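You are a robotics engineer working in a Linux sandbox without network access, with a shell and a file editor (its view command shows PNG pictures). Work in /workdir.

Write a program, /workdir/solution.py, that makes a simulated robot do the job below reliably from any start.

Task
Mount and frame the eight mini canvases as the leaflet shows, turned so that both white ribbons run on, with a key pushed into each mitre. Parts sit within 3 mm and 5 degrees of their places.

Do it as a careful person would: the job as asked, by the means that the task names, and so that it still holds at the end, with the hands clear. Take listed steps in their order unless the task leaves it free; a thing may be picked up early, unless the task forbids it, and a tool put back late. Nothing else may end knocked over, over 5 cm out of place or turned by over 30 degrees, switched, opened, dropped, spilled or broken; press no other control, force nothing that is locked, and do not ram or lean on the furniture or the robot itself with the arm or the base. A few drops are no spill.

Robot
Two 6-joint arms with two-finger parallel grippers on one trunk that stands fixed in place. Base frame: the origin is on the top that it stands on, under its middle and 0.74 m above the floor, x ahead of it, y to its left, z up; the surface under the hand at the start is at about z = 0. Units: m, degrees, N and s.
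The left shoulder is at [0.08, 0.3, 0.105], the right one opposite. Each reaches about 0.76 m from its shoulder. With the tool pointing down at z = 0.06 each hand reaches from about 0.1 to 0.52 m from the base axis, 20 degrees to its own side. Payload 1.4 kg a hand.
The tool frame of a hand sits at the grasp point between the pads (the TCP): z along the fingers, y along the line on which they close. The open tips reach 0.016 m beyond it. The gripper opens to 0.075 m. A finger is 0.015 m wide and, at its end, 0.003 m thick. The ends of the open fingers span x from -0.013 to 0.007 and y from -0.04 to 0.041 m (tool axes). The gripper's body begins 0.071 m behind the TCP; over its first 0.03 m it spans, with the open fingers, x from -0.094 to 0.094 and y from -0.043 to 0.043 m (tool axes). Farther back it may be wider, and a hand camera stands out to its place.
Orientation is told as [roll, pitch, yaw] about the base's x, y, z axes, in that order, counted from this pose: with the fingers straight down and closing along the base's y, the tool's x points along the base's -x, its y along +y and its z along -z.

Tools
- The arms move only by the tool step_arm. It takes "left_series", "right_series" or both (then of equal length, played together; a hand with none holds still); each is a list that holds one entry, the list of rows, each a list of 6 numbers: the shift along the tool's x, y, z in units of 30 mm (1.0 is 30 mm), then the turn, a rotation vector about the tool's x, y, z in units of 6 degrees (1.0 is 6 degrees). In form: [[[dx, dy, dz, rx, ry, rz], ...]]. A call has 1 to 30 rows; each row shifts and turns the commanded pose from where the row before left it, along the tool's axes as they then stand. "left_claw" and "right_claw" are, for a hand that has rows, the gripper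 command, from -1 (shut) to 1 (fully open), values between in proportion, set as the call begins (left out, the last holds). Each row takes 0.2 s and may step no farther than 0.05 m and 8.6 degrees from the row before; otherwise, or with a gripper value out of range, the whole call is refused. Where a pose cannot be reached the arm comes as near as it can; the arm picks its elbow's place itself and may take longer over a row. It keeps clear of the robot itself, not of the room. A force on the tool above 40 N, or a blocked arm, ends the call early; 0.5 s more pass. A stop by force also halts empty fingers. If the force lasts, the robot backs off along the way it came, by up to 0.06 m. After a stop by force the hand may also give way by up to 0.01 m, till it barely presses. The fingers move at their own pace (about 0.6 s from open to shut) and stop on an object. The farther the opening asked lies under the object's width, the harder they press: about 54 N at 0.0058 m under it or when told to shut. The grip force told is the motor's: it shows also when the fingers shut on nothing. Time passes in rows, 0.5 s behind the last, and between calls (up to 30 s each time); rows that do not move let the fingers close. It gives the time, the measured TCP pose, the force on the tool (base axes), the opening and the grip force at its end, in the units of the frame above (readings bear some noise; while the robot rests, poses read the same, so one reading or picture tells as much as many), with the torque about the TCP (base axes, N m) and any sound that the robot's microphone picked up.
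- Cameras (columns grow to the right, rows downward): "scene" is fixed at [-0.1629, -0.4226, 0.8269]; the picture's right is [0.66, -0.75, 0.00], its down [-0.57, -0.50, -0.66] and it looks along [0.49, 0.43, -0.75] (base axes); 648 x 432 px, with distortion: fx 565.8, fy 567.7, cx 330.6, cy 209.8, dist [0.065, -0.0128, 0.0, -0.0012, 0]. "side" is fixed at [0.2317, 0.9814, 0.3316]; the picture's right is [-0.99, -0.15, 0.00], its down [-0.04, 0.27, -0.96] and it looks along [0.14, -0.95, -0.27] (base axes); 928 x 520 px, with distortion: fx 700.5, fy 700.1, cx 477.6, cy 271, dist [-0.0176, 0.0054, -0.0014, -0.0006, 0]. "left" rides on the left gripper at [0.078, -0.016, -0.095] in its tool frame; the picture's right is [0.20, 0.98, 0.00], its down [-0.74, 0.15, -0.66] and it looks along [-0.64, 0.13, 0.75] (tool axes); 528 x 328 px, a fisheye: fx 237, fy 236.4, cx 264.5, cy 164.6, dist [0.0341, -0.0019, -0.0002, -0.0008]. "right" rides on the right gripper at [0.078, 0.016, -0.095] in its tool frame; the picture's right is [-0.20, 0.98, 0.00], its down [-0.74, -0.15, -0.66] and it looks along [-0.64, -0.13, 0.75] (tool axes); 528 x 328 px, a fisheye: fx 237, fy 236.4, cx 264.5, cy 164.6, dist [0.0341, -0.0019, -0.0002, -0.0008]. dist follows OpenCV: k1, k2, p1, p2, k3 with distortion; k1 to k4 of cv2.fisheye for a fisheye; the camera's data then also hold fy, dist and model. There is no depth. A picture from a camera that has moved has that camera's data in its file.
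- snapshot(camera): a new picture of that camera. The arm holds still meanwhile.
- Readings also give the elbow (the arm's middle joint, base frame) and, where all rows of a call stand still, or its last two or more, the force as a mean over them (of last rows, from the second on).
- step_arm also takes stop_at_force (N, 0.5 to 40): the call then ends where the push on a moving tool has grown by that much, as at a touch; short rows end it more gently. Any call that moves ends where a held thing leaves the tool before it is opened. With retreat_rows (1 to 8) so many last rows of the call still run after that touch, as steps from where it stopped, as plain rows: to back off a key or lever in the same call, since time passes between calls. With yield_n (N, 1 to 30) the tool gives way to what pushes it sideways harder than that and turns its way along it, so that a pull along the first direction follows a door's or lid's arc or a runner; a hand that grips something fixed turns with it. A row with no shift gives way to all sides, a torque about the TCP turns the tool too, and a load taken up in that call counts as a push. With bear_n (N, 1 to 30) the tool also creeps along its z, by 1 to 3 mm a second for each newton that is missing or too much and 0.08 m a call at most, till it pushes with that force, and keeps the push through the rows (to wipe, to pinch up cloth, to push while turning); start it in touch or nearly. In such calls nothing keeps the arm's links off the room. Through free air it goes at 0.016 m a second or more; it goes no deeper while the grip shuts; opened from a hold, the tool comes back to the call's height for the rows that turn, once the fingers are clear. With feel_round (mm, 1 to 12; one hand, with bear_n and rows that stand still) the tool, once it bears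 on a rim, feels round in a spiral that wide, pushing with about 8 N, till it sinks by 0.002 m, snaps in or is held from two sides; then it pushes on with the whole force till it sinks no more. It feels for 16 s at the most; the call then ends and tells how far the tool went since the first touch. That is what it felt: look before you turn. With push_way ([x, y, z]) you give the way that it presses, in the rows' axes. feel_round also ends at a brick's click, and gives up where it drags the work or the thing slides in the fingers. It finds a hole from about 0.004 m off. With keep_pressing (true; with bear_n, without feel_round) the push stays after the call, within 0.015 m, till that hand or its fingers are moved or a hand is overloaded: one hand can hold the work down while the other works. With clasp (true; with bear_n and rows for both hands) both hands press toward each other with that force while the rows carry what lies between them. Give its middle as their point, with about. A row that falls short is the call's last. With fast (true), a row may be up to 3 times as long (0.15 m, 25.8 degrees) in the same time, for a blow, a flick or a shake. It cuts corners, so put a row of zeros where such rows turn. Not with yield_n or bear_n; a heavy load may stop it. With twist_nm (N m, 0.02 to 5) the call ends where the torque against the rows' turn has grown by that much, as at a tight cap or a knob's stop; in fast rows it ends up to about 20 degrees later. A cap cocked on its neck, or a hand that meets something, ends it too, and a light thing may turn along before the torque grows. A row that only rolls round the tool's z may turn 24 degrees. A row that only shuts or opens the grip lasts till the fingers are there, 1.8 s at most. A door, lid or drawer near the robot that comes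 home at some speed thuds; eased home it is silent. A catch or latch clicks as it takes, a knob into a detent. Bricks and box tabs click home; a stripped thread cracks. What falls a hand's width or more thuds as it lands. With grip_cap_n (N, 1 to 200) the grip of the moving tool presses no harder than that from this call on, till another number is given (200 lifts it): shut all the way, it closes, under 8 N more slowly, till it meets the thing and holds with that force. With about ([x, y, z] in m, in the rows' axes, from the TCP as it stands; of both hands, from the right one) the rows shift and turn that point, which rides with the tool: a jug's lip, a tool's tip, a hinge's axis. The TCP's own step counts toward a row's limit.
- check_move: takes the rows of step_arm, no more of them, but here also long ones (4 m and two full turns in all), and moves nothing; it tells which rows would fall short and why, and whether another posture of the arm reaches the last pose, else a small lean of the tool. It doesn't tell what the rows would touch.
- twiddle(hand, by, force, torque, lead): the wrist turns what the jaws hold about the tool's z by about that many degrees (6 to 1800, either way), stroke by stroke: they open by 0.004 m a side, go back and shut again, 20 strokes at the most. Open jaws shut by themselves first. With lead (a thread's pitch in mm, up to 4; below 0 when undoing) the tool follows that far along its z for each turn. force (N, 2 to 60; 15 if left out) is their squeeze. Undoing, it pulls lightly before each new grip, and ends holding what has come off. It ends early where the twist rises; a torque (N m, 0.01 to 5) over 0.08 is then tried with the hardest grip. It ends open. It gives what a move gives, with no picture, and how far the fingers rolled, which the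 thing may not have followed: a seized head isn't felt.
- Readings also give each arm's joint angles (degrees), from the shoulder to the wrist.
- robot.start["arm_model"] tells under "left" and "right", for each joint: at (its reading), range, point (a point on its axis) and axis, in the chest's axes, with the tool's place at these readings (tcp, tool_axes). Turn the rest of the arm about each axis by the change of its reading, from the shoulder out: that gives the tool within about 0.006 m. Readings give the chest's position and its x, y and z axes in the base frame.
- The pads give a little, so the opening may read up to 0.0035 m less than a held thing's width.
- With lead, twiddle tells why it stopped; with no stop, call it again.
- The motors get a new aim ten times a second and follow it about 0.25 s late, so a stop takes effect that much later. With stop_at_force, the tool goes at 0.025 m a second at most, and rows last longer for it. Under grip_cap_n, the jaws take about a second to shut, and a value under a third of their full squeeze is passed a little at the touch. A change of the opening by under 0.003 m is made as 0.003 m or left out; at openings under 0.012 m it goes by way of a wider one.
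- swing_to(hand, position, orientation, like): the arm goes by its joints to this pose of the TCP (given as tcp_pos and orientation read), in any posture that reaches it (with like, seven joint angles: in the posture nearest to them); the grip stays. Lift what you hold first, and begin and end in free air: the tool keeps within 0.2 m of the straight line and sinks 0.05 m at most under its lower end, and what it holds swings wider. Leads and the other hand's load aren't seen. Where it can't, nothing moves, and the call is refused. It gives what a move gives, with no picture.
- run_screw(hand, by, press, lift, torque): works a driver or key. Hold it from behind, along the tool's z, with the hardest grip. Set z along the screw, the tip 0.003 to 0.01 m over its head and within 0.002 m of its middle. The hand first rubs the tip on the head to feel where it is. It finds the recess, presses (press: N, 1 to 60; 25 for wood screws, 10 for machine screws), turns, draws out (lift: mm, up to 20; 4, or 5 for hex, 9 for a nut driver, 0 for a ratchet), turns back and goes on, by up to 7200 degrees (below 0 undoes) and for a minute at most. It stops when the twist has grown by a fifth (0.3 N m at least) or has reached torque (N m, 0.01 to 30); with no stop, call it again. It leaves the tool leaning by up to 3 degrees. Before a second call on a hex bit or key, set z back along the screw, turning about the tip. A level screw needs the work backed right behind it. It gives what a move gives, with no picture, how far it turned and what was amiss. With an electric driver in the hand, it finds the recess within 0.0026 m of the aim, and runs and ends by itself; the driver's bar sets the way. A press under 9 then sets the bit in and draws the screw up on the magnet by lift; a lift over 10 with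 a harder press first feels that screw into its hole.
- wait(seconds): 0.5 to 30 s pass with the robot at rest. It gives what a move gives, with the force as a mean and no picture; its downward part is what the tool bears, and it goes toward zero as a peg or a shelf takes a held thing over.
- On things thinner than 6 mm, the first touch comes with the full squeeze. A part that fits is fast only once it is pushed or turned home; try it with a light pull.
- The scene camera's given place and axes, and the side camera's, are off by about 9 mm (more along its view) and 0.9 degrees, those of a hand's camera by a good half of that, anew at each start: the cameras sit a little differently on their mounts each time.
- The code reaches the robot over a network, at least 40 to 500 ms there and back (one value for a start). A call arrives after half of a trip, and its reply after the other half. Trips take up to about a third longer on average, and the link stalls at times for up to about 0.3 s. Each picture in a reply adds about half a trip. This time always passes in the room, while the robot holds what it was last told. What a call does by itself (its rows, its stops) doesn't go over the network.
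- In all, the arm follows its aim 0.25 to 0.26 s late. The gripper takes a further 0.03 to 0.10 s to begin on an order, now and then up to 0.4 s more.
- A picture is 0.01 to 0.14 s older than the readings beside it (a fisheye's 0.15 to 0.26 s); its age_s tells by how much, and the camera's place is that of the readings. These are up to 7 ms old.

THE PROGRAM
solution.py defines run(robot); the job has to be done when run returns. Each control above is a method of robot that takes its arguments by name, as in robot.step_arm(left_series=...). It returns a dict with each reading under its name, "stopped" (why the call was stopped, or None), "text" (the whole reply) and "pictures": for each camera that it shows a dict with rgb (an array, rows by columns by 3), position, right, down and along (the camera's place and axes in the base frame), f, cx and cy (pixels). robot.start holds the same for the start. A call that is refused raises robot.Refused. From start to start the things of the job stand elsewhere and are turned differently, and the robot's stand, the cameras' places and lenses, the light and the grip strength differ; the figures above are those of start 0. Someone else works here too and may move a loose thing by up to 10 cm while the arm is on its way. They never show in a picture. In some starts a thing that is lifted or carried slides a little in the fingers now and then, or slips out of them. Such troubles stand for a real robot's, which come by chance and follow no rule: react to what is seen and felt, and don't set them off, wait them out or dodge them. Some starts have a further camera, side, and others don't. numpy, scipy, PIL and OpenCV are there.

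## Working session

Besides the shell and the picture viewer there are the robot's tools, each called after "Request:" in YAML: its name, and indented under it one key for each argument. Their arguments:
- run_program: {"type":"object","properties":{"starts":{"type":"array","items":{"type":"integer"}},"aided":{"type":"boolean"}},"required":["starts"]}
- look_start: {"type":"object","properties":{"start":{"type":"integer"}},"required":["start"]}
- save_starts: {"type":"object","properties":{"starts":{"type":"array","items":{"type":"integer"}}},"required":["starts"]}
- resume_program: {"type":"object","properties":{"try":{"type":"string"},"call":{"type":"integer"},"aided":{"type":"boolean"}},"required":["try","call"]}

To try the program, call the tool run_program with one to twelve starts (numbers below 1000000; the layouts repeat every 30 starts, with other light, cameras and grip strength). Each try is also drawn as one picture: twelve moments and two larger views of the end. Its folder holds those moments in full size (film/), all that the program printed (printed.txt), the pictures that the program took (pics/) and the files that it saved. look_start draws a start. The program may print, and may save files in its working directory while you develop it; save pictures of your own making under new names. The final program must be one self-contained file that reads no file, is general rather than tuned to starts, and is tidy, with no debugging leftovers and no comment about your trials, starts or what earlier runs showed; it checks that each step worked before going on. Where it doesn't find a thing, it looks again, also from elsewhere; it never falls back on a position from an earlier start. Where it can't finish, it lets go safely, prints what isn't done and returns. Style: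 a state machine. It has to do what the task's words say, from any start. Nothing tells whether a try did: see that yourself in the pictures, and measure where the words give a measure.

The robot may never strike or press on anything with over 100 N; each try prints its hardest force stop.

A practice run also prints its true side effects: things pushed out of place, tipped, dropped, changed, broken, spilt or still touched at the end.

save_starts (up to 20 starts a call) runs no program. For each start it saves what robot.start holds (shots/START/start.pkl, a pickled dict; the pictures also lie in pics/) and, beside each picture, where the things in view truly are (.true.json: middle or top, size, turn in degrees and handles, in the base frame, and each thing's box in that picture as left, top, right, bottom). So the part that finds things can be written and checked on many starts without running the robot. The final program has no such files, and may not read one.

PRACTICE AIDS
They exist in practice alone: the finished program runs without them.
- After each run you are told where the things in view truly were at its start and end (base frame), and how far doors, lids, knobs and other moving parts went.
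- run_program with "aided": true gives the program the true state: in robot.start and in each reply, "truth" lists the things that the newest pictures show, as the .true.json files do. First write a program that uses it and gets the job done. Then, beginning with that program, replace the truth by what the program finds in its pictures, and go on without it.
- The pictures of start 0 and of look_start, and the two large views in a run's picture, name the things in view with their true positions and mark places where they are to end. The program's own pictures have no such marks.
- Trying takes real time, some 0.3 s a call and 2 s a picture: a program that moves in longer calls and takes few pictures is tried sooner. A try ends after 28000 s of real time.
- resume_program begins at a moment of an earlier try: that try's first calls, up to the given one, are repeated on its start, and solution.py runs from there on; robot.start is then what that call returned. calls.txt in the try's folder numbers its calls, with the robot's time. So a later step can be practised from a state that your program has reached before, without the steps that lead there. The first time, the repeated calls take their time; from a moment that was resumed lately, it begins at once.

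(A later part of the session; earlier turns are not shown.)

```bash
cd /workdir && cat src/e_arm.py src/f_belief.py
```

```text
# --------------------------------------------------------------------------------------
# An arm: where its tool truly is, and how to drive its soft, sticky joints
# --------------------------------------------------------------------------------------

BACKLASH = np.array([0.17, 0.07, 0.04, 0.07, 0.14, 0.08]) * DEG
FLEX = np.array([0, 0.06, 0, 0.35, 0.8, 0]) * DEG  # beyond the encoders, per N m
DRIFT = spread(0.45, 0.11)  # what the calibration leaves over; it changes with the posture
NUDGE_YIELD = np.array([0.8, 1.0, 1.0, 0.8, 0.65, 0.9])  # how much of a push beyond the friction is followed
READING_NOISE = spread(0.08, 0.06)
ROW_SHIFT, ROW_TURN = 0.048, 8.3 * DEG


class Interrupted(Exception):
    """A move was stopped or refused."""


class NoWay(Interrupted):
    """No clear way to a place was found; nothing has moved."""


class Arm:
    """`q` are the joints as read, `command` those that the motors were last told.

    The true tool pose follows from the readings by the calibration `state`: joint offsets,
    then small motions of the arm's foot, of the tool, and a drift that fades as the arm moves.
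    """

    def __init__(self, robot, name, belief):
        self.robot, self.name, self.belief = robot, name, belief
        self.side = 1 if name == "left" else -1
        self.state = np.zeros(24)
        self.state[[8, 10, 12, 14, 16]] = -1.8 * MM, -1.0 * DEG, -1.1 * MM, -1.3 * MM, -0.2 * DEG
        self.slack = np.zeros(6)
        self.trailing, self.breakaway = np.ones((2, 6)), np.ones((2, 6))
        self.read(robot.start)
        self.command = self.q
        self.load = None
        self.nominal_mount = inv(forward(self.q, self.side)) @ Picture(robot.start["pictures"][name]).pose
        self.mount = self.nominal_mount
        prior = block_diag(np.diag((np.array([0.5, 0.4, 0.4, 3, 1.6, 2.6]) * DEG) ** 2),
                           spread((5, 5, 2.5), (0.2, 0.35, 0.01)), spread(0.4, 0.15), DRIFT)
        tie = np.eye(24)
        tie[6:9, :6] = -jacobian(self.q, self.side)[:3]
        belief.add(self, tie @ prior @ tie.T)

    def read(self, reply):
        rotation = Rotation.from_euler("xyz", reply[self.name + "_orientation"], degrees=True).as_matrix()
        told = np.delete(reply[self.name + "_joint angles"], 2) * DEG
        T = forward(told, self.side)
        gap = np.r_[reply[self.name + "_tcp_pos"] - T[:3, 3], to_vector(pose(rotation=rotation) @ DOWN @ inv(T))[3:]]
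        rates = jacobian(told, self.side)
        self.q = told + rates.T @ np.linalg.solve(rates @ rates.T + READING_NOISE / (0.04 * DEG) ** 2, gap)
        self.opening = reply[self.name + "_grip_width"]
        self.force = np.array(reply[self.name + "_ft_force"])

    def finger_gap(self):
        return GRIP_WIDTH[self.load.kind] if self.load else max(self.opening, 0)

    # Calibration

    def correct(self, change):
        self.state += change

    def foot(self):
        return pose(shoulder(self.side)) @ from_vector(self.state[6:12]) @ pose(-shoulder(self.side))

    def bend(self, q):
        return self.state[:6] + self.slack + FLEX * weight_torques(q, self.side)

    def tool(self, q=None):
        """The true tool pose at these readings (the present ones if none are given)."""
        q = self.q if q is None else q
        return self.foot() @ forward(q + self.bend(q), self.side) @ from_vector(self.state[12:18] + self.state[18:])

    def joints(self, T):
        """The readings at which the tool is truly at T (..., 4, 4)."""
        q = backward(inv(self.foot()) @ T @ inv(from_vector(self.state[12:18] + self.state[18:])), self.side)
        return q - self.bend(q - self.state[:6])

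    def camera(self, q=None):
        return self.tool(q) @ self.mount

    def sensitivity(self):
        """How the tool moves, in its own axes, with each number of the calibration."""
        T = self.tool()
        to_tool = block_diag(T[:3, :3].T, T[:3, :3].T)
        return np.hstack([to_tool @ jacobian(self.q + self.state[:6], self.side),
                          carry_over(inv(T) @ pose(shoulder(self.side))), np.eye(6), np.eye(6)])

    # Driving

    def friction(self, q):
        """How far each joint trails its command."""
        band = np.tile(np.array([0.42, 0.35, 1.15, 1.3, 1.05, 0.88]) * DEG, np.shape(q)[:-1] + (1,))
        band[..., 1] += 0.14 * DEG * abs(weight_torques(q, self.side)[..., 1])
        return band

    def send(self, commands, opening=None):
        """Plays joint commands, one a row; steps that are too long take several rows."""
        rows, before = [], self.q
        for start, end in itertools.pairwise([self.command, *commands]):
            step = to_vector(inv(forward(start, self.side)) @ forward(end, self.side))
            n = int(max(np.linalg.norm(step[:3]) / ROW_SHIFT, np.linalg.norm(step[3:]) / ROW_TURN)) + 1
            for a, b in itertools.pairwise(np.linspace(start, end, n + 1)):
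                step = to_vector(inv(forward(a, self.side)) @ forward(b, self.side))
                rows.append(np.r_[step[:3] / 0.03, step[3:] / (6 * DEG)].tolist())
        options = {} if opening is None else {self.name + "_claw": float(min(2 * opening / FULL_OPENING - 1, 1))}
        for first in range(0, len(rows), 30):
            try:
                reply = self.robot.step_arm(**{self.name + "_series": [rows[first:first + 30]]}, **options)
            except self.robot.Refused as refusal:
                self.resume()
                raise Interrupted(str(refusal)) from refusal
            self.read(reply)
            if reply["stopped"]:
                self.moved(before)
                self.resume()
                raise Interrupted(reply["stopped"])
        self.command = commands[-1]
        self.moved(before)

    def moved(self, before):
        travel, drift = self.q - before, slice(self.block.stop - 6, self.block.stop)
        slack, self.slack = self.slack, np.clip(self.slack - travel, -BACKLASH, BACKLASH)
        kept = 0.97 * np.exp(-np.linalg.norm(travel) / (40 * DEG))
        self.state[18:] *= kept
        self.belief.fade(drift, kept, DRIFT)
        play = self.sensitivity()[:, :6] * np.minimum(0.4 * abs(travel) + 0.2 * abs(self.slack - slack), 0.4 * BACKLASH)
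        self.belief.covariance[drift, drift] += play @ play.T

    def follow(self, waypoints, pace=1.0, opening=None, free=True):
        """Goes through joint waypoints, each joint's command leading by its friction, and eases to a stop."""
        path = np.array([self.q, *waypoints])
        tools = forward(path, self.side)
        shifts = np.linalg.norm(np.diff(tools[:, :3, 3], axis=0), axis=1) / 0.036
        turns = abs(np.diff(path, axis=0) / (np.array([6, 5, 6, 6, 6, 7.4]) * DEG)).max(1)
        rows = np.r_[0, np.cumsum(np.maximum(shifts, turns) / pace + 1e-6)]
        times = np.linspace(0, 1, int(np.ceil(rows[-1] * 1.15)) + 2)[1:]
        ramp = min(0.5, 2.0 / len(times))
        progress = np.where(times < 1 - ramp, times, 1 - ramp / 2 - (1 - times) ** 2 / (2 * ramp)) / (1 - ramp / 2)
        path = np.stack([np.interp(progress * rows[-1], rows, joint) for joint in path.T], 1)
        lead, slack, leads = np.zeros(6), self.slack, []
        for step in np.diff(np.vstack([self.q, path]), axis=0):
            lead = np.clip(lead + step / (0.2 * DEG), -1, 1)
            slack = np.clip(slack - step, -BACKLASH, BACKLASH)
            leads.append(lead)
        band = self.friction(path)
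        commands = path + leads * band * np.where(np.array(leads) > 0, *self.trailing)
        commands = np.clip(commands, JOINT_LOW + 0.3 * DEG, JOINT_HIGH - 0.3 * DEG)
        self.send([*commands, commands[-1]], opening)
        self.slack = slack
        if free:
            for way, sign in enumerate((1, -1)):
                trailed = np.clip(sign * (self.command - self.q) / band[-1], 0.3, 1.8)
                self.trailing[way] += 0.25 * (lead * sign == 1) * (trailed - self.trailing[way])

    def nudge(self, change):
        """Moves joints by a fraction of their friction, with a short push; it learns how hard that has to be."""
        before, band, signs = self.q, self.friction(self.q), np.sign(change)
        push = signs * (band * np.where(change > 0, *self.breakaway) + abs(change) / NUDGE_YIELD)
        self.send([before, before + push, before + push, before])
        missing = signs * (change - (self.q - before)) / NUDGE_YIELD / band
        for way, sign in enumerate((1, -1)):
            self.breakaway[way] += (signs == sign) * np.clip(0.5 * missing, -0.08, 0.12)
        self.breakaway = np.clip(self.breakaway, 0.6, 1.7)

    def line(self, T, start=None):
        """Joint waypoints along the straight way to the true tool pose T."""
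        start = self.tool() if start is None else start
        step = to_vector(inv(start) @ T)
        n = int(np.linalg.norm(step[:3]) / 0.008 + np.linalg.norm(step[3:]) / (5 * DEG)) + 1
        return self.joints(np.array([start @ from_vector(step * (i + 1) / n) for i in range(n)]))

    def glide(self, T, pace=0.5, opening=None, free=True):
        waypoints = self.line(T)
        if np.isnan(waypoints).any():
            raise NoWay
        self.follow(waypoints, pace, opening, free)

    def set_fingers(self, opening):
        """Moves the fingers while the joints rest without strain."""
        self.send([self.q] * 3, opening)

    def resume(self):
        """Sets the motors' command, which is not told and which rows only add to, to where the arm is."""
        T, self.command = forward(self.q, self.side), self.q
        angles = Rotation.from_matrix((T @ DOWN)[:3, :3]).as_euler("xyz", degrees=True)
        with contextlib.suppress(self.robot.Refused):
            self.read(self.robot.swing_to(hand=self.name, position=T[:3, 3].tolist(), orientation=angles.tolist()))
            self.moved(self.command)
# --------------------------------------------------------------------------------------
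# What is known of the arms, the cameras and the things, in one Kalman filter
# --------------------------------------------------------------------------------------

class Belief:
    """The joint covariance of all members. A member has a `block` and can `correct` itself."""

    def __init__(self):
        self.covariance = np.zeros((0, 0))
        self.members = []

    def add(self, member, covariance):
        member.block = slice(len(self.covariance), len(self.covariance) + len(covariance))
        self.covariance = block_diag(self.covariance, covariance)
        self.members.append(member)

    def fade(self, block, kept, covariance):
        """Keeps that share of what is known of a block; the rest goes back to a prior."""
        self.covariance[block] *= kept
        self.covariance[:, block] *= kept
        self.covariance[block, block] += (1 - kept ** 2) * covariance

    def loosen(self, member, covariance):
        self.covariance[member.block, member.block] += covariance

    def derive(self, member, rates):
        """The member's error becomes `rates` times the errors of all."""
        change = np.eye(len(self.covariance))
        change[member.block] = rates
        self.covariance = change @ self.covariance @ change.T

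    def update(self, rates, fit, firm=True):
        """Takes in a fit of motions that are `rates` times the errors of all."""
        gain = np.linalg.solve(fit.covariance, rates @ self.covariance).T
        change = gain @ fit.motion
        for member in self.members:
            member.correct(change[member.block])
        if firm:
            left = np.linalg.solve(fit.covariance @ fit.information + np.eye(len(rates)), fit.covariance)
            self.covariance -= gain @ (fit.covariance - left) @ gain.T
            self.covariance = (self.covariance + self.covariance.T) / 2


class Body:
    """A thing or a fixed camera. Its `pose` is in the base frame, or in the tool's while it is held."""

    def __init__(self, belief, shape=None):
        self.belief, self.shape = belief, shape
        self.pose = self.holder = None
        belief.add(self, np.zeros((6, 6)))

    def correct(self, change):
        if self.pose is not None:
            self.pose = self.pose @ from_vector(change)

    def place(self):
        return self.holder.tool() @ self.pose if self.holder else self.pose

    def assume(self, T, covariance, anchor=None):
        """Forgets what was known: the body is at T, give or take, relative to an arm or body, if one is given."""
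        self.pose, self.holder = T, None
        self.belief.derive(self, motion_rates(anchor, T) if anchor else 0)
        self.belief.loosen(self, covariance)


def motion_rates(member, T):
    """How a frame T that rides on an arm's tool or on a body moves with the errors of all."""
    rates = np.zeros((6, len(member.belief.covariance)))
    if isinstance(member, Arm):
        rates[:, member.block] = carry_over(inv(T) @ member.tool()) @ member.sensitivity()
        return rates
    rates[:, member.block] = carry_over(inv(T) @ member.place())
    return rates + motion_rates(member.holder, T) if member.holder else rates
```

```bash
cd /workdir && cat src/g_scene.py src/h_planner.py src/i_hands.py
```

```text
# --------------------------------------------------------------------------------------
# The scene: the board and the parts, followed with the hand cameras
# --------------------------------------------------------------------------------------

ON_TABLE = spread((0, 0, 0.2), (0.08, 0.08, 0))
MODEL_ERROR = spread(0.07, 0.05)


def lying(shift_mm, turn_deg):
    """The covariance of a thing that lies on the table."""
    return ON_TABLE + spread((shift_mm, shift_mm, 0), (0, 0, turn_deg))


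class Part(Body):
    """`seat` is its place in the board's axes, from the time that it has been put there."""

    def __init__(self, belief, kind, colour=None):
        if kind == "canvas":
            shape, self.size = canvas_shape(colour), (CANVAS_HALF, CANVAS_HALF, CANVAS_HEIGHT)
        elif kind == "key":
            shape, self.size = key_shape(), (*KEY_HALF, KEY_HEIGHT)
        else:
            shape, self.size = bar_shape(kind), (BAR_HALF_LENGTH[kind], BAR_HALF_WIDTH, BAR_HEIGHT)
        super().__init__(belief, shape)
        self.kind, self.colour, self.seat = kind, colour, None
        self.material = colour or kind.split()[-1]
        self.name = f"{colour} canvas" if colour else kind

    def box(self, T=None):
        x, y, height = self.size
        return (self.place() if T is None else T) @ shift(z=height / 2), (x, y, height / 2)


class Scene:
    def __init__(self, robot):
        self.robot, self.belief = robot, Belief()
        self.arms = [Arm(robot, name, self.belief) for name in ("left", "right")]
        self.board = Body(self.belief, board_shape())
        self.parts = [Part(self.belief, "canvas", colour) for colour in COLOURS]
        self.parts += [Part(self.belief, kind) for kind in ["short bar"] * 2 + ["long bar"] * 2 + ["key"] * 4]

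    def other(self, arm):
        return self.arms[arm is self.arms[0]]

    def known(self):
        return [body for body in [self.board] + self.parts if body.pose is not None]

    def snapshot(self, arm):
        picture = Picture(self.robot.snapshot(camera=arm.name)["pictures"][arm.name])
        picture.pose = arm.camera()
        return picture

    def find_mount(self, arm, picture):
        """Finds how the camera sits on the hand from the outline of the open fingers."""
        picture.pose = arm.nominal_mount
        lever = carry_over(arm.nominal_mount)
        fit = Fit(picture, [(hand_shape(FULL_OPENING), np.eye(4))], lever @ spread((3, 3, 6), 0.35) @ lever.T)
        if fit.shares[0] > 0.6:
            arm.mount = inv(fit.pose()) @ arm.nominal_mount
        return fit.shares[0] > 0.6

    def hiding(self, arm, but=()):
        """What may hide things from this arm's camera."""
        hand = (hand_shape(round(arm.finger_gap(), 4)), arm.tool())
        return [hand] + [(body.shape, body.place()) for body in self.known() if body not in but]

    def match(self, arm, picture, bodies):
        picture.pose = arm.camera()
        rates = np.vstack([motion_rates(body, body.place()) - motion_rates(arm, body.place()) for body in bodies])
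        covariance = rates @ self.belief.covariance @ rates.T + block_diag(*[MODEL_ERROR] * len(bodies))
        return rates, Fit(picture, [(body.shape, body.place()) for body in bodies], covariance,
                          self.hiding(arm, bodies))

    def observe(self, arm, picture, bodies, least=0.45):
        """Corrects the belief with those of the bodies that the picture shows, and returns them."""
        bodies, settled = list(bodies), False
        while bodies:
            rates, fit = self.match(arm, picture, bodies)
            shown = [body for body, share, count in zip(bodies, fit.shares, fit.counts) if share > least and count > 7]
            if not shown:
                break
            if len(shown) < len(fit.outlines):
                bodies = shown
                continue
            settled = settled or abs(fit.motion.reshape(-1, 6) / np.repeat((2 * MM, DEG), 3)).max() < 1
            self.belief.update(rates, fit, firm=settled)
            if settled:
                return shown
            settled = True
        return []

    def nearby(self, arm, reach=0.24):
        """The known things near a hand's camera."""
        camera = arm.camera()[:3, 3]
        near = [part for part in self.parts if part.pose is not None
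                and box_distance(camera[None], [part.box()])[0] < reach]
        return [self.board] + near


def box_distance(points, boxes):
    """How far each point is from the nearest of the (pose, half sizes) boxes."""
    frames, halves = np.array([T for T, _ in boxes]), np.array([half for _, half in boxes])
    local = points @ frames[:, :3, :3] - frames[:, None, :3, 3] @ frames[:, :3, :3]
    beyond = abs(local) - halves[:, None]
    return (np.sqrt((np.maximum(beyond, 0) ** 2).sum(-1)) + np.minimum(beyond.max(-1), 0)).min(0)


# --------------------------------------------------------------------------------------
# Planning: clearances, ways through the air, grips
# --------------------------------------------------------------------------------------

PARKED = np.array([0, -30, 100, 70, 90, 0]) * DEG
PINCH = np.array([-0.001, 0, 0.011])  # the middle of the pads' ends, in the tool's axes
GRIP_WIDTH = {"canvas": 2 * CANVAS_HALF, "long bar": 2 * BAR_HALF_WIDTH, "short bar": 2 * BAR_HALF_WIDTH,
              "key": 2 * KEY_HALF[0]}
TIP_HEIGHT = {"canvas": 0.005, "long bar": 0.007, "short bar": 0.007, "key": 0.0105}
PICK_GAP, NARROW_GAP, RELEASE_GAP = 0.016, 0.008, 0.006  # how much wider than the part the fingers stand
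PICK_HOVER, PLACE_HOVER = 0.05, 0.04
AIR_GAP, TIGHT_GAP = 0.012, 0.0012

ARM_BALLS = {  # link: balls (x, y, z, radius) with some room to spare
    1: np.array([(0, 0, z, 0.05) for z in (0.06, 0.12, 0.18, 0.264)]),
    2: np.array([(-0.06, 0, z, 0.045) for z in (0.04, 0.11, 0.18, 0.245)]),
    3: np.array([(0, 0, 0.04, 0.045), (-0.05, 0, 0.074, 0.042), (-0.09, 0, 0.074, 0.042)]),
}


@functools.cache
def hand_balls(opening, side):
    balls = [(x, y, -0.085, 0.036) for x in (-0.07, -0.043, -0.016) for y in (-0.035, 0.035)]
    balls += [(-0.044, 0, -0.13, 0.045), (-0.044, 0, -0.166, 0.045),
              (0.08, -0.016 * side, -0.097, 0.029), (0.035, -0.008 * side, -0.11, 0.022)]
    for z in (0.0148, 0.011, 0.006, -0.002, -0.011, -0.025, -0.043):
        front, back, inner, outer = (np.interp(-z, -FINGER[:, 0], FINGER[:, i]) for i in range(1, 5))
        radius = (outer - inner) / 2
        balls += [(x, sign * (opening / 2 + inner + radius), z, radius)
                  for x in np.linspace(front - radius, back + radius, 3) for sign in (1, -1)]
    return np.array(balls)


def load_balls(part, in_hand):
    """Points round a part that is held at this pose in the tool's axes."""
    x, y, height = part.size
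    points = list(itertools.product(np.linspace(-x, x, 2 + int(x / 0.012)), (-y, y), (0, height)))
    return np.c_[apply(in_hand, points), np.zeros(len(points))]


def arm_balls(arm, q, hand):
    """The balls (postures, n, 4) of an arm whose hand is covered by the balls `hand`; these come last."""
    frames, placed = links(q + arm.bend(q), arm.side), []
    for link, balls in [*ARM_BALLS.items(), (6, hand)]:
        T = arm.foot() @ frames[link]
        centres = balls[:, :3] @ T[:, :3, :3].transpose(0, 2, 1) + T[:, None, :3, 3]
        placed.append(np.concatenate([centres, np.broadcast_to(balls[:, 3:], (len(q), len(balls), 1))], -1))
    return np.concatenate(placed, 1)


def ball_gaps(a, b):
    return (np.linalg.norm(a[:, :, None, :3] - b[:, None, :, :3], axis=-1) - a[:, :, None, 3] - b[:, None, :, 3]
            ).min((1, 2))


def standing(x, y, half_x, half_y, height):
    return shift(x, y, height / 2), (half_x, half_y, height / 2)


def bench_boxes(board):
    """What stands round the board: the walls, and the leaflets on their stands.

    While the board's place is unknown, all beyond the space between the arms counts as taken.
    """
    if board is None:
        return [standing(1.02, 0, 0.5, 2, 0.12), standing(1.07, 0, 0.5, 2, 2),
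                standing(0, -0.91, 2, 0.5, 2), standing(0, 0.91, 2, 0.5, 2)]
    boxes = [standing(0.925, 0, 0.5, 2, 2), standing(0, -1.11, 2, 0.5, 2)]
    for y, half in ((0, 0.225), (0.69, 0.3)):
        boxes += [(shift(0.24, y) @ turn(1, 35 * DEG) @ shift(0.04, 0, 0.16), (0.04, half, 0.17)),
                  standing(0.38, y, 0.06, half, 0.11)]
    return [(board @ T, half) for T, half in boxes]


def board_boxes(board):
    boxes = [standing(0, 0, *JIG_HALF, BOARD_TOP)]
    boxes += [standing(x, y, 0.017, 0.017, BLOCK_TOP) for x, y in BLOCKS]
    boxes += [standing(x, y, 0.004, 0.004, DOWEL_TOP) for x, y in DOWELS]
    return [(board @ T, half) for T, half in boxes]


class Room:
    """What an arm has to keep clear of. With `parked`, the other arm is taken to be out of the way."""

    def __init__(self, scene, arm, without=(), parked=False):
        self.arm, other = arm, scene.other(arm)
        self.tall = [standing(0, 0, 0.03, 0.03, 1), standing(*shoulder(other.side)[:2], 0.045, 0.045, 0.15)]
        self.low = [standing(0, 0, 0.05, 0.05, 0.06)]
        self.low += [standing(*shoulder(side)[:2], 0.038, 0.1, 0.004) for side in (1, -1)]
        self.low += [part.box() for part in scene.parts if part.pose is not None and not part.holder
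                     and part not in without]
        self.tall += bench_boxes(scene.board.pose)
        if scene.board.pose is not None:
            self.low += board_boxes(scene.board.pose)
        self.foot = [standing(*shoulder(arm.side)[:2], 0.04, 0.04, 0.14)]
        body = hand_balls(FULL_OPENING, other.side)
        self.other = arm_balls(other, (PARKED if parked else other.q)[None], np.vstack([body[:10], body[10::7]]))

    def gaps(self, q, opening, load=None):
        """The least clearance at each of the postures q. The table, whose height is sure, may come nearer."""
        hand = hand_balls(round(opening, 3), self.arm.side)
        hand = hand if load is None else np.vstack([hand, load])
        balls = arm_balls(self.arm, q, hand)
        centres, radii = balls[..., :3].reshape(-1, 3), balls[..., 3].ravel()
        gaps = np.minimum(box_distance(centres, self.tall) - radii, 6 * (centres[:, 2] - radii - 0.002))
        low = centres[:, 2] - radii < 0.08
        if low.any():
            gaps[low] = np.minimum(gaps[low], box_distance(centres[low], self.low) - radii[low])
        gaps = gaps.reshape(len(q), -1).min(1)
        own = balls[:, -len(hand):]
        foot = box_distance(own[..., :3].reshape(-1, 3), self.foot).reshape(len(q), -1) - own[..., 3]
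        return np.minimum.reduce([gaps, foot.min(1), ball_gaps(own, balls[:, :3]) + 0.012,
                                  ball_gaps(balls, self.other) - 0.01])

    def is_free(self, path, opening, load):
        """Whether a way through joint waypoints is clear and keeps above the things on the table."""
        steps = [np.linspace(a, b, int(abs((b - a) * (1, 1, 1, 0.6, 0.5, 0.4)).max() / (2.5 * DEG)) + 2)
                 for a, b in itertools.pairwise(path)]
        q = np.vstack(steps)
        hand = hand_balls(round(opening, 3), self.arm.side)
        balls = arm_balls(self.arm, q, hand if load is None else np.vstack([hand, load]))
        heights = (balls[..., 2] - balls[..., 3]).min(1)
        if heights.min() < min(0.045, heights[0], heights[-1]) - 0.002:
            return False
        least = min(AIR_GAP, self.gaps(q[[0, -1]], opening, load).min() - 0.001)
        return all(self.gaps(q[first::3], opening, load).min() >= least for first in range(min(3, len(q))))

    def way(self, start, goal, opening, load=None):
        """Joint waypoints from start to goal, or None."""
        def raised(q, angle):
            return q - np.array([0, 1, 0, -0.6, 0, 0]) * angle * DEG

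        def length(path):
            return np.linalg.norm(np.diff(path, axis=0) * (1, 1, 0.8, 0.5, 0.5, 0.4), axis=1).sum()

        chance, middle = np.random.default_rng(0), (start + goal) / 2
        paths = [[], *([raised(middle, a)] for a in (5, 12)), *([raised(start, a), raised(goal, a)] for a in (6, 14))]
        for _ in range(150):
            ends = [q + chance.random() * (PARKED - q) * (0, 1, 1, 1, 1, 0) for q in (start, goal)]
            ends = np.array(ends) + chance.normal(size=(2, 6)) * np.array([12, 6, 8, 8, 5, 20]) * DEG
            paths.append(list(ends) if chance.random() < 0.6 else [ends.mean(0)])
        paths = [np.array([start, *np.clip(np.reshape(vias, (-1, 6)), JOINT_LOW + 3 * DEG, JOINT_HIGH - 3 * DEG), goal])
                 for vias in paths]
        return next((path[1:] for path in sorted(paths, key=length) if self.is_free(path, opening, load)), None)


def strain(q):
    """How awkward postures are: infinite beyond the arm's limits, small in the middle of them."""
    margin = np.minimum(q - JOINT_LOW, JOINT_HIGH - q).min(-1)
    bend = q[..., 2] - np.arctan2(FOREARM_DROP, FOREARM)
    cost = (np.maximum(0, 1 - margin / (12 * DEG)) ** 2 + 3 * np.maximum(0, 1 - bend / (55 * DEG)) ** 2
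            + 0.5 * ((q[..., 4] - np.pi / 2) / (45 * DEG)) ** 2 + 0.1 * (q[..., 1] / (60 * DEG)) ** 2)
    return np.where((margin > 2.5 * DEG) & (bend > 10 * DEG), cost, np.inf)


@functools.cache
def grips(kind, tip_height):
    """Tool poses in a part's axes, and what speaks against each."""
    yaws = {"canvas": (0, 90, 180, 270), "key": (90, 270)}.get(kind, (0, 180))
    offsets = {"canvas": {0: 0, 0.016: 1.0}, "key": {0: 0},
               "long bar": {0.025: 0, 0.045: 0.3, 0: 0.5, 0.065: 0.8, -0.025: 1.0, -0.05: 1.5, 0.105: 4, -0.09: 4},
               "short bar": {0: 0, 0.02: 0.3, -0.02: 0.2, 0.045: 2}}[kind]
    tips = np.array([(FINGER[0, i], 0, FINGER_TIP) for i in (1, 2)])
    poses, costs = [], []
    for yaw, pitch, offset in itertools.product(yaws, (0, -10, -20, -32, 10, 20, 28, 36, 44), offsets):
        tilted = DOWN @ turn(1, -pitch * DEG)
        x, z = apply(tilted, PINCH)[0], apply(tilted, tips)[:, 2].min()
        poses.append(turn(2, yaw * DEG) @ shift(-x - offset, 0, tip_height - z) @ tilted)
        costs.append(offsets[offset] + (pitch / 30) ** 2)
    return np.array(poses), np.array(costs)


def pick_poses(tool):
    """From the hover down to the grip, along the fingers."""
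    return tool[..., None, :, :] @ np.array([shift(z=-PICK_HOVER * share) for share in (1, 0.3, 0)])


def place_poses(tool):
    """From the hover straight down to the place."""
    return np.array([shift(z=PLACE_HOVER * share) for share in (1, 0.3, 0)]) @ tool[..., None, :, :]


def is_toppled(T):
    return tilt_of(T) > 50 * DEG


# An arm takes a part with a grip (a tool pose in the part's axes) and puts it at a goal. That is
# one of the part's seats or, with `seat` None, a free spot on the table.
Carry = collections.namedtuple("Carry", "cost arm grip goal seat")


class Planner:
    """Finds the easiest way to bring a part to one of the seats."""

    def __init__(self, scene, part, seats):
        self.part, self.seats = part, seats
        self.rooms = {arm: Room(scene, arm, [part], parked=True) for arm in scene.arms}
        self.goals = np.array([scene.board.pose @ seat @ shift(z=0.004 * (part.kind == "key")) for seat in seats])
        self.grips, self.grip_costs = grips(part.kind, TIP_HEIGHT[part.kind])

    def costs(self, arm, poses, grips, taking, thorough=True):
        """How hard it is to take or put the part at each pose with each grip; only `thorough` minds what is in the way."""
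        q = arm.joints((pick_poses if taking else place_poses)(poses[:, None] @ grips))
        costs = strain(q).max(-1) * (0.5 if taking else 1)
        able = np.isfinite(costs)
        if thorough and able.any():
            opening = GRIP_WIDTH[self.part.kind] + (NARROW_GAP if taking else RELEASE_GAP)
            gaps = self.rooms[arm].gaps(q[able].reshape(-1, 6), opening).reshape(able.sum(), -1).min(1)
            costs[able] += np.where(gaps > TIGHT_GAP, taking * np.maximum(0, 1 - gaps / 0.007), np.inf)
        return costs

    def holds(self):
        """The ways to have the part in a hand: an arm, its grips, and their costs."""
        part, poses, costs = self.part, self.grips, self.grip_costs
        if part.holder:
            return [(part.holder, inv(part.pose)[None], np.zeros(1))]
        if is_toppled(part.pose):
            middle = apply(part.pose, (0, 0, part.size[2] / 2))
            poses, costs = grips(part.kind, 0.004)
            poses = inv(part.pose) @ flat(*middle[:2], np.arctan2(*part.pose[1::-1, 0]), middle[2] - part.size[1]) @ poses
        return [(arm, poses, costs + self.costs(arm, part.pose[None], poses, True)[0]) for arm in self.rooms]

    def best(self, holds, goals):
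        """The easiest carry to one of the goals, with that goal's index in place of a seat."""
        carries = [Carry(np.inf, None, None, None, 0)]
        for arm, poses, costs in holds:
            able = np.isfinite(costs)
            if able.any():
                totals = costs[able] + self.costs(arm, goals, poses[able], False)
                goal, grip = np.unravel_index(totals.argmin(), totals.shape)
                carries.append(Carry(totals[goal, grip], arm, poses[able][grip], goals[goal], goal))
        return min(carries, key=lambda carry: carry.cost)

    def direct(self):
        carry = self.best(self.holds(), self.goals)
        return carry._replace(seat=self.seats[carry.seat])

    def by_way_of(self, spots, clutter):
        """The easiest carry to one of the spots, counting what it takes to go on from there."""
        holds = [(arm, poses[np.isfinite(costs)], costs[np.isfinite(costs)]) for arm, poses, costs in self.holds()]
        seating = {arm: self.grip_costs + self.costs(arm, self.goals, self.grips, False).min(0) for arm in self.rooms}

        def total(index, thorough):
            there = np.min([(costs + self.costs(arm, spots[index], poses, False, thorough)).min(1, initial=np.inf)
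                            for arm, poses, costs in holds], 0)
            level = np.array([flat(*T[:2, 3], np.arctan2(*T[1::-1, 0])) for T in spots[index]])
            onward = np.min([(seating[arm] + self.costs(arm, level, self.grips, True, thorough)).min(1)
                             for arm in self.rooms], 0)
            unfinished = 8 + 10 * np.linalg.norm(level[:, :2, 3] - (0.25, 0), axis=1)
            return 0.8 + 0.4 * there + np.minimum(onward, unfinished) + clutter[index]

        bounds, cost, best = total(slice(None), False), np.inf, 0
        for i in np.argsort(bounds)[:30]:
            if bounds[i] < cost:
                cost, best = min((cost, best), (total([i], True)[0], i))
        return self.best(holds, spots[[best]])._replace(cost=cost, seat=None)
# --------------------------------------------------------------------------------------
# Taking, carrying and letting go
# --------------------------------------------------------------------------------------

FRESH_GRIP = spread((0.7, 0.3, 0.5), (0.5, 0.8, 0.4))  # of a part in the tool's axes


def travel(scene, arm, goal, opening=None):
    """Takes the arm through the air to the joint angles `goal`."""
    load = load_balls(arm.load, arm.load.pose) if arm.load else None
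    path = None if np.isnan(goal).any() else Room(scene, arm).way(
        arm.q, goal, max(arm.finger_gap(), opening or 0), load)
    if path is None:
        raise NoWay
    arm.follow(path, 1.0, opening)


def park(scene, arm):
    if abs(arm.q - PARKED).max() > 8 * DEG:
        travel(scene, arm, PARKED)


def look(scene, arm, *wanted):
    """Takes a picture and corrects the belief with what it shows."""
    bodies = list(dict.fromkeys([*wanted, *scene.nearby(arm)]))
    return scene.observe(arm, scene.snapshot(arm), bodies)


def attach(arm, part):
    """The pads centre the part and lay its faces against theirs."""
    held = inv(arm.tool()) @ part.place()
    axis = held[:3, abs(held[1, :3]).argmax()]
    pinch = apply(inv(held), PINCH)
    held[:3, :3] = Rotation.from_rotvec(np.cross(axis, (0, np.sign(axis[1]), 0))).as_matrix() @ held[:3, :3]
    held[:3, 3] = PINCH - held[:3, :3] @ pinch
    held[1, 3] = 0
    part.assume(held, in_hand(held, FRESH_GRIP))
    part.holder, arm.load = arm, part


def in_hand(held, covariance):
    """A covariance, told about the pads in the tool's axes, in the axes of the held part."""
    lever = carry_over(inv(held) @ pose(PINCH))
    return lever @ covariance @ lever.T


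def detach(arm, covariance):
    part, arm.load = arm.load, None
    part.assume(part.place(), covariance, arm)


# --------------------------------------------------------------------------------------
# Aiming. The last millimetres are gone by the shoulder alone, while friction locks the
# other joints, so where the part will land is known before it touches
# --------------------------------------------------------------------------------------

LEVER = {"canvas": 0.025, "long bar": 0.09, "short bar": 0.035, "key": 0.012}  # of what has to fit
SMALLEST_NUDGE = np.array([0.10, np.inf, 0.3, 0.09, 0.04, 0.04]) * DEG


def landing(arm, target):
    """Where the held part comes down if only the shoulder moves.

    Gives its error in the axes of `target`, how each joint changes that, and the shoulder's turn.
    """
    T = arm.load.place()
    rates = block_diag(target[:3, :3].T, target[:3, :3].T) @ jacobian(arm.q + arm.state[:6], arm.side, T[:3, 3])
    error, arc = to_vector(inv(target) @ T), rates[:, 1] / rates[2, 1]
    return error - arc * error[2], rates - np.outer(arc, rates[2]), -error[2] / rates[2, 1]


def miss(part, error):
    return np.linalg.norm(error[:2]) + 0.7 * LEVER[part.kind] * abs(error[5])


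def best_nudge(part, error, rates):
    """The change of the joints that best takes an error away, without steps too small to be made."""
    weights = np.array([1, 1, 0, 0.012, 0.012, LEVER[part.kind]])
    A, b, options = rates * weights[:, None], -error * weights, []
    for used in itertools.product((False, True), (False,), *[(False, True)] * 4):
        used, change = np.array(used), np.zeros(6)
        if used.any():
            change[used] = np.linalg.solve(A[:, used].T @ A[:, used] + 1e-5 * np.eye(used.sum()), A[:, used].T @ b)
            scatter = ((SMALLEST_NUDGE[used] + 0.2 * abs(change[used])) * np.linalg.norm(A[:, used], axis=0)) ** 2
            options.append((((A @ change - b) ** 2).sum() + 0.5 * scatter.sum(), change))
    return min(options, key=lambda option: option[0])[1]


def above(arm, target, height):
    """The joints from which the shoulder alone brings the held part down by `height` to the target."""
    q = arm.joints(target @ inv(arm.load.pose))
    return q - np.eye(6)[1] * height / -jacobian(q, arm.side, target[:3, 3])[2, 1]


def dip(arm, turn_by):
    """Lowers the tool with the shoulder alone."""
    q, band = arm.q, arm.friction(arm.q)[1] * arm.trailing[0, 1]
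    arm.send([q + np.eye(6)[1] * angle for angle in (0, band, band + turn_by / 2, band + turn_by, band + turn_by)])
```

```bash
cd /workdir && cat src/j_views.py src/k_finder.py
```

```text
# --------------------------------------------------------------------------------------
# Looking the table over
# --------------------------------------------------------------------------------------

CELL = 0.005  # of maps of the table
COARSE = 3  # pixels to a ray, where a whole picture is foreseen
SURVEY_OPENING = 0.012


def grid(xs, ys, z=0.0):
    return np.stack([*np.meshgrid(xs, ys, indexing="ij"), np.full((len(xs), len(ys)), z)], -1)


def grown(mask, pixels):
    disc = cv2.getStructuringElement(cv2.MORPH_ELLIPSE, (2 * pixels + 1, 2 * pixels + 1))
    return cv2.dilate(mask.astype(np.uint8), disc) > 0


def balanced_hsv(rgb, table):
    """Hue, saturation and value of colours, in a light in which the table is white."""
    return cv2.cvtColor((rgb / table).astype(np.float32), cv2.COLOR_RGB2HSV)


def behind(eye, points, boxes, balls):
    """Which points are hidden from the eye by one of the boxes or balls."""
    lines, hidden = points - eye, np.zeros(len(points), bool)
    for T, half in boxes:
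        start, along = apply(inv(T), eye), lines @ T[:3, :3] + 1e-12
        a, b = (-start - half) / along, (half - start) / along
        hidden |= np.maximum(np.minimum(a, b).max(1), 0) < np.minimum(np.maximum(a, b).min(1), 1)
    centres = balls[:, :3] - eye
    ahead = unit(lines) @ centres.T
    return hidden | ((ahead > 0) & ((centres ** 2).sum(1) - ahead ** 2 < balls[:, 3] ** 2)).any(1)


class View:
    """A hand camera's picture, with what hides the table in it and what it should show."""

    def __init__(self, scene, arm, picture):
        self.scene, self.arm, self.picture = scene, arm, picture
        picture.pose = arm.camera()
        pixels = picture.lattice(COARSE)
        self.rays = picture.rays(pixels.reshape(-1, 2))
        eye, rays = picture.pose[:3, 3], self.rays @ picture.pose[:3, :3].T
        points = eye + rays * (eye[2] / np.maximum(-rays[:, 2:], 1e-3))
        room, own = Room(scene, arm), arm_balls(arm, arm.q[None], np.zeros((0, 4)))[0]
        hidden = behind(eye, points, room.tall[:None if scene.board.pose is not None else 2] + room.foot, np.vstack([own[:8], room.other[0]]))
        hidden |= np.isfinite(look_along(picture.pose, self.rays, scene.hiding(arm)[:1])[0])
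        hidden |= ~picture.inside(pixels.reshape(-1, 2)) | (np.linalg.norm(points - eye, axis=1) > 0.6)
        self.clear = ~grown(self.enlarged(hidden), 2)
        self.renderings = {}
        soft = cv2.GaussianBlur(picture.rgb, (0, 0), 0.7)
        ground = soft[self.clear & self.enlarged(np.isinf(self.foreseen()[0]))]
        grey = ground[np.ptp(ground, axis=1) < 0.2 * ground.max(1)]
        self.hsv = balanced_hsv(soft, np.median(grey if len(grey) > 500 else soft.reshape(-1, 3), 0))

    def foreseen(self, but=None):
        """For each ray, the depth and the colour (hue, saturation, value) that the known things give."""
        depth, colours = np.full(len(self.rays), np.inf), np.zeros((len(self.rays), 3), np.float32)
        for body in self.scene.known():
            if body is not but:
                if body not in self.renderings:
                    self.renderings[body] = look_along(self.picture.pose, self.rays, [(body.shape, body.place())])
                nearer = self.renderings[body][0] < depth
                depth[nearer], colours[nearer] = (values[nearer] for values in self.renderings[body])
        return depth, balanced_hsv(colours[None], MATERIALS["table"][0])[0]

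    def enlarged(self, values):
        """From one value a ray to one a pixel."""
        width, height = self.picture.size
        values = values.reshape(-(-height // COARSE), -1, *values.shape[1:])
        return values.repeat(COARSE, 0).repeat(COARSE, 1)[:height, :width]

    def shows(self, points):
        return self.picture.lookup(self.picture.pixels(points), self.clear)

    def guess_board(self):
        """Where the table, as seen from above, looks most like the board, and how much so."""
        def tones(rgb):
            return np.sqrt(cv2.GaussianBlur(rgb, (0, 0), 0.8))

        plan = grid(*(np.arange(CELL / 2 - half, half, CELL) for half in (0.11, 0.175)))
        eye = shift(z=50)
        _, pattern = look_along(eye, unit(plan.reshape(-1, 3) - eye[:3, 3]), [(board_shape(), np.eye(4))])
        pattern, n = pattern.reshape(plan.shape), 110
        middle = self.picture.pose[:2, 3]
        points = grid(*(middle[:, None] + np.arange(-n, n + 1) * CELL), PLINTH_TOP)
        top, shown = self.picture.sample(self.picture.pixels(points)), self.shows(points)
        top[~shown] = np.median(self.picture.rgb[self.clear], 0)
        guesses = []
        for yaw in range(-88, 90, 4):
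            turned = cv2.warpAffine(top, cv2.getRotationMatrix2D((n, n), -yaw, 1), top.shape[:2],
                                    borderMode=cv2.BORDER_REPLICATE)
            scores = cv2.matchTemplate(tones(turned), tones(pattern), cv2.TM_CCOEFF_NORMED)
            best = np.unravel_index(scores.argmax(), scores.shape)
            offset = (best + (np.array(pattern.shape[:2]) - 1) / 2 - n) * CELL
            guesses.append((flat(*middle, yaw * DEG) @ shift(*offset), scores[best]))
        return max(guesses, key=lambda guess: guess[1])


def sharpness(eye, points):
    """How well things on the table show from the eye, from 0 to 1."""
    distance = np.linalg.norm(points - eye, axis=-1)
    return np.clip((0.52 - distance * np.sqrt(distance / eye[..., 2])) / 0.2, 0, 1)


class Survey:
    """Chooses the postures to look from. `wanted` tells how much each of the `spots` calls for a look."""

    def __init__(self, scene):
        self.scene = scene
        spots = grid(np.arange(-0.04, 0.8, 0.025), np.arange(-1, 1, 0.025)).reshape(-1, 3)
        reach = np.min([np.linalg.norm(spots - shoulder(arm.side), axis=1) for arm in scene.arms], 0)
        self.spots = spots[reach < 0.74]
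        self.wanted = np.zeros(len(self.spots))
        self.map = grid(np.arange(0.05, 0.6, CELL), np.arange(-0.6, 0.6, CELL))
        self.bare = np.zeros(self.map.shape[:2], bool)
        self.outlooks = {arm: self.sample_outlooks(arm) for arm in scene.arms}

    def sample_outlooks(self, arm):
        """Random postures with the hand high and the camera looking down, and how well each shows each spot."""
        low, high = np.array([(-110, -35, 45, 40, 45, -112), (110, 50, 130, 85, 135, 112)]) * DEG
        q = np.random.default_rng(0).uniform(low, high, (8000, 6))
        balls, cameras = arm_balls(arm, q, hand_balls(FULL_OPENING, arm.side)), forward(q, arm.side) @ arm.mount
        good = ((balls[:, 8:, 2] - balls[:, 8:, 3]).min(1) > 0.08) & (cameras[:, 2, 2] < -0.68)
        q, cameras = q[good][:1200], cameras[good][:1200]
        lens = Picture(self.scene.robot.start["pictures"][arm.name])
        pixels = lens.lattice(1)
        depth, _ = look_along(arm.mount, lens.rays(pixels.reshape(-1, 2)), [(hand_shape(SURVEY_OPENING), np.eye(4))])
        clear = ~grown(np.isfinite(depth).reshape(pixels.shape[:2]) | ~lens.inside(pixels), 22)
        return q, np.array([lens.lookup(lens.project(apply(inv(T), self.spots)), clear)
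                            * sharpness(T[:3, 3], self.spots) for T in cameras], np.float32)

    def want(self, middle, radius, weight=1.0):
        """Calls for looks round a place."""
        wanted = weight * np.exp(-0.5 * (np.linalg.norm(self.spots[:, :2] - middle[:2], axis=1) / radius) ** 2)
        self.wanted = np.maximum(self.wanted, wanted * (box_distance(self.spots, bench_boxes(self.scene.board.pose)) > 0))

    def move_on(self, arms):
        """Takes one of the arms to where its camera shows most of what is wanted, and returns it."""
        options = []
        for arm in arms:
            q, coverage = self.outlooks[arm]
            effort = abs(q - arm.q).max(1) + abs(self.scene.other(arm).q - PARKED).max()
            gains = coverage @ self.wanted / (1 + effort / (400 * DEG))
            gains *= Room(self.scene, arm, parked=True).gaps(q, FULL_OPENING) > 0.025
            options += [(gains[i], arm, i) for i in np.argsort(-gains)[:8]]
        for _, arm, i in sorted(options, key=lambda option: -option[0]):
            q, coverage = self.outlooks[arm]
            park(self.scene, self.scene.other(arm))
            self.wanted *= 1 - 0.4 * coverage[i]
            coverage[i] = 0
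            try:
                travel(self.scene, arm, q[i], SURVEY_OPENING)
                return arm
            except NoWay:
                continue
        raise NoWay

    def note(self, view):
        """Takes in what a view shows. Spots where something unexplained lies stay wanted."""
        picture, eye = view.picture, view.picture.pose[:3, 3]
        covered = view.enlarged(np.isfinite(view.foreseen()[0]))
        bare = (view.hsv[..., 1] < 0.13) & (abs(view.hsv[..., 2] - 1) < 0.55) & view.clear & ~covered
        settled = ~grown(~(bare | grown(covered, 4)), 2) & view.clear
        self.wanted *= 1 - 0.8 * picture.lookup(picture.pixels(self.spots), settled) * sharpness(eye, self.spots)
        self.bare |= picture.lookup(picture.pixels(self.map), bare) & (sharpness(eye, self.map) > 0.2)

    def free_spots(self, part):
        """Poses at which a part could be set down, and how much of the ground round each was not seen bare."""
        chance, n, (x, y, height) = np.random.default_rng(0), 6000, part.size
        poses = from_vectors(chance.uniform((0.08, -0.55, 0), (0.55, 0.55, 0), (n, 3)),
                             chance.uniform(-np.pi, np.pi, (n, 1)) * (0, 0, 1))
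        ground = grid(*(np.linspace(-half, half, int(half / 0.006) + 1) for half in (x + 0.018, y + 0.018)))
        ground = apply(poses, ground.reshape(-1, 3))
        cells = np.clip((ground - self.map[0, 0])[..., :2] / CELL + 0.5, 0, np.array(self.bare.shape) - 1).astype(int)
        clutter = 1 - self.bare[cells[..., 0], cells[..., 1]].mean(1)
        room = Room(self.scene, self.scene.arms[0], [part])
        free = [i for i in np.flatnonzero(clutter < 0.2)[:900]
                if box_distance(ground[i] + (0, 0, 0.002), room.low + room.tall + room.foot).min() > 0][:350]
        poses = poses[free]
        if not part.holder and is_toppled(part.pose) or part.holder and is_toppled(DOWN @ part.pose):
            tilts = turn(0, chance.choice((-20, 20, 160, 200), len(poses)) * DEG)
            poses = resting(poses @ tilts @ shift(z=-height / 2), skin(part.shape, 150)[0], [])
        return poses, 10 * clutter[free]
# --------------------------------------------------------------------------------------
# Finding parts by their colours and silhouettes
# --------------------------------------------------------------------------------------

TINTS = {  # hue and its tolerance (degrees), least and most saturation, most brightness (the table's is 1)
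    "purple": (267, 22, 0.22, 2, 9), "blue": (222, 18, 0.25, 2, 9), "teal": (182, 18, 0.25, 2, 9),
    "green": (112, 28, 0.22, 2, 9), "pink": (330, 18, 0.18, 2, 9), "red": (0, 11, 0.3, 2, 9),
    "orange": (22, 8, 0.4, 2, 9), "yellow": (53, 11, 0.3, 2, 9),
    "bar": (31.5, 7, 0.27, 0.68, 9), "key": (18, 12, 0.12, 0.52, 0.95),
}
FALLEN = spread(4, 6)  # the covariance of a part that may lie anyhow


def likeness(hsv, material, leeway=1.0):
    """How much colours are like a material's, from 0 to 1."""
    hue, tolerance, least, most, brightest = TINTS[material]
    tests = ((leeway * tolerance - abs(wrap(hsv[..., 0] - hue, 360))) / (0.6 * tolerance),
             (hsv[..., 1] - least) / 0.1, (leeway * most - hsv[..., 1]) / 0.1, (brightest - hsv[..., 2]) / 0.2)
    return np.clip(np.minimum.reduce(tests) + 0.5, 0, 1)


def resting(poses, points, boxes):
    """The poses, raised or lowered till the points rest on the table or on level boxes."""
    points = apply(poses, points)
    ground = np.zeros(points.shape[:2])
    for T, half in boxes:
        over = (abs((points - T[:3, 3]) @ T[:3, :2]) < half[:2]).all(-1)
        ground = np.maximum(ground, over * (T[2, 3] + half[2]))
    poses[:, 2, 3] += (ground - points[..., 2]).max(1)
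    return poses


class Finder:
    """Seeks one part in one view. `known` marks the pixels where its colour would mean something."""

    def __init__(self, view, part):
        self.view, self.part, self.picture, self.scene = view, part, view.picture, view.scene
        _, expected = view.foreseen(but=part)
        self.telling = view.clear & ~grown(view.enlarged(likeness(expected, part.material, 1.6) > 0.3), 3)
        self.like = likeness(view.hsv, part.material) * self.telling

    def cover(self, poses, count, margin=0.0):
        """For the silhouette at each pose: its area in the part's colour and its telling area, in pixels."""
        _, points, normals = skin(self.part.shape, count, margin)
        seen = inv(self.picture.pose) @ poses
        points, normals = apply(seen, points), normals @ seen[:, :3, :3].swapaxes(1, 2)
        areas = np.maximum(-(points * normals).sum(-1), 0) / (points ** 2).sum(-1) ** 1.5 * self.picture.focal.prod()
        pixels = self.picture.project(points)
        return [(areas * self.picture.lookup(pixels, image)).sum(1) for image in (self.like, self.telling)]

    def overlap(self, T):
        """The shares of the silhouette, and of a rim round it, that have the part's colour."""
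        (like, area), (wider_like, wider_area) = (np.ravel(self.cover(T[None], 3000, m)) for m in (0.0, 0.005))
        return like / (area + 10), (wider_like - like) / max(wider_area - area, 10)

    def in_sight(self, T):
        """Whether enough of the part would show to tell what it is."""
        _, points, _ = skin(self.part.shape, 3000, 0.005)
        shown = self.picture.lookup(self.picture.pixels(apply(T, points)), self.telling)
        ends = [shown[points[:, 0] * sign > 0.75 * self.part.size[0]].mean() > 0.55 for sign in (1, -1)]
        return shown.mean() > 0.55 and all(ends) or self.part.kind == "long bar" and shown.mean() > 0.68 and any(ends)

    def blobs(self):
        """For each patch of the part's colour that could be it, the rays (base frame) through its pixels."""
        mask = cv2.morphologyEx((self.like > 0.5).astype(np.uint8), cv2.MORPH_CLOSE,
                                np.ones((9, 9) if self.part.colour else (1, 1), np.uint8))
        count, labels, stats, _ = cv2.connectedComponentsWithStats(mask)
        eye = self.picture.pose[:3, 3]
        for label in sorted(range(1, count), key=lambda i: -stats[i, cv2.CC_STAT_AREA])[:12]:
            rays = self.picture.rays(np.argwhere(labels == label)[:, ::-1]) @ self.picture.pose[:3, :3].T
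            distances = eye[2] / np.maximum(-rays[:, 2], 0.1)
            size = (distances ** 2).sum() / self.picture.focal.prod() / (4 * self.part.size[0] * self.part.size[1])
            if len(rays) > 45 and 0.25 < size < 7 and np.median(distances) < 0.45:
                yield rays

    def best_pose(self, rays, fallen):
        """The pose whose silhouette best covers a patch, found by random trials that narrow down."""
        chance, eye, (half, _, height) = np.random.default_rng(0), self.picture.pose[:3, 3], self.part.size
        count, n, centre = 160 if half > 0.05 else 90, 900 if fallen else 350, shift(z=height / 2)
        rays = rays[chance.integers(len(rays), size=(2, n))]
        ends = eye + rays * ((height / 2 + fallen * chance.uniform(0, 0.035, n) - eye[2]) / rays[..., 2])[..., None]
        along = ends[1] - ends[0]
        poses = from_vectors(ends.mean(0), np.arctan2(along[:, 1:2], along[:, :1]) * (0, 0, 1))
        poses = poses @ from_vectors(chance.normal(size=(n, 1)) * (0.25 * half, 0, 0), np.zeros((n, 3)))
        if fallen and self.part.kind == "key":
            poses = poses @ turn(0, chance.integers(2, size=n) * np.pi / 2)
        boxes = [box for box in Room(self.scene, self.view.arm, [self.part]).low
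                 if fallen and box_distance(ends[0, :40], [box]).min() < half + 0.02]
        support = np.vstack(skin(self.part.shape, 150)[:2]) - centre[:3, 3]
        steps = np.array([0.12 * half + 0.002, 0.004, 0.004, 0.3 * fallen, fallen * 0.005 / half, 0.005 / half])
        for scale in (1.0, 0.7, 0.5, 0.3, 0.2, 0.1):
            poses = resting(poses, support, boxes)
            like, area = self.cover(poses @ inv(centre), count)
            best = poses[np.argsort(-(2 * like - area) / like.max() + 4 * poses[:, 2, 3])[:10]]
            trials = chance.normal(size=(n // 2, 6)) * steps * scale
            trials[:, 5] += np.pi * (chance.random(n // 2) < 0.2)
            poses = np.vstack([best, best[chance.integers(10, size=n // 2)] @ from_vectors(trials[:, :3], trials[:, 3:])])
        return best[0] @ inv(centre)

    def ribbon_turn(self, T):
        """By how much a canvas's pose has to be turned to have its ribbon where it shows; None if that is unclear."""
        steps = np.linspace(-21, 21, 22)
        spots = grid(steps, steps, CANVAS_HEIGHT / MM)
        middle = np.polyval(np.polyfit((-25, 0, 25), RIBBONS[self.part.colour], 2), spots[..., 0])
        ribbon, scores = np.exp(-0.5 * ((spots[..., 1] - middle) / 3.5) ** 2), []
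        for quarter in range(4):
            pixels = self.picture.pixels(apply(T @ turn(2, quarter * np.pi / 2), spots * MM))
            shown = self.picture.lookup(pixels, self.view.clear)
            if shown.mean() < 0.6:
                return None
            scores.append(np.corrcoef(ribbon[shown], -self.picture.lookup(pixels, self.view.hsv)[shown][:, 1])[0, 1])
        second, best = np.sort(scores)[-2:]
        return np.argmax(scores) * np.pi / 2 if best > 0.5 and best > second + 0.15 else None

    def fitted(self, T, covariance):
        """The pose that the picture's edges give near T, and the share of the outline that they confirm."""
        self.part.assume(T, covariance)
        _, fit = self.scene.match(self.view.arm, self.picture, [self.part])
        self.part.pose = None
        return fit.pose(), fit.shares[0]

    def candidates(self, fallen):
        for rays in self.blobs():
            T = self.best_pose(rays, fallen)
            inside, rim = self.overlap(T)
            if inside < 0.55 or rim > 0.45 or not self.in_sight(T):
                continue
            level = tilt_of(T) < 8 * DEG and T[2, 3] < 0.004
            T, covariance = (flat(*T[:2, 3], yaw_of(T)), lying(3, 0.3 / self.part.size[0] ** 0.7)) if level else (T, FALLEN)
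            flips = (0, np.pi) if self.part.material == "bar" else (0,)
            T, share = max((self.fitted(T @ turn(2, flip), covariance) for flip in flips), key=lambda fit: fit[1])
            inside, rim = self.overlap(T)
            angle = self.ribbon_turn(T) if self.part.colour else 0
            if DEBUG: DEBUG.append((self.part.name, T, inside, rim, share, angle))
            if inside > 0.55 and rim < 0.35 and share > 0.5 and angle is not None:
                yield T @ turn(2, angle), covariance, share + inside - rim

    def find(self, fallen=False):
        """Tells whether the view shows the part; if so, the belief takes it in."""
        self.part.pose = None
        found = max(self.candidates(fallen), key=lambda candidate: candidate[2], default=None)
        if found:
            self.part.assume(*found[:2], self.view.arm if False else None)
            self.scene.observe(self.view.arm, self.picture, [self.part], least=0.4)
        return found is not None
DEBUG = []
```

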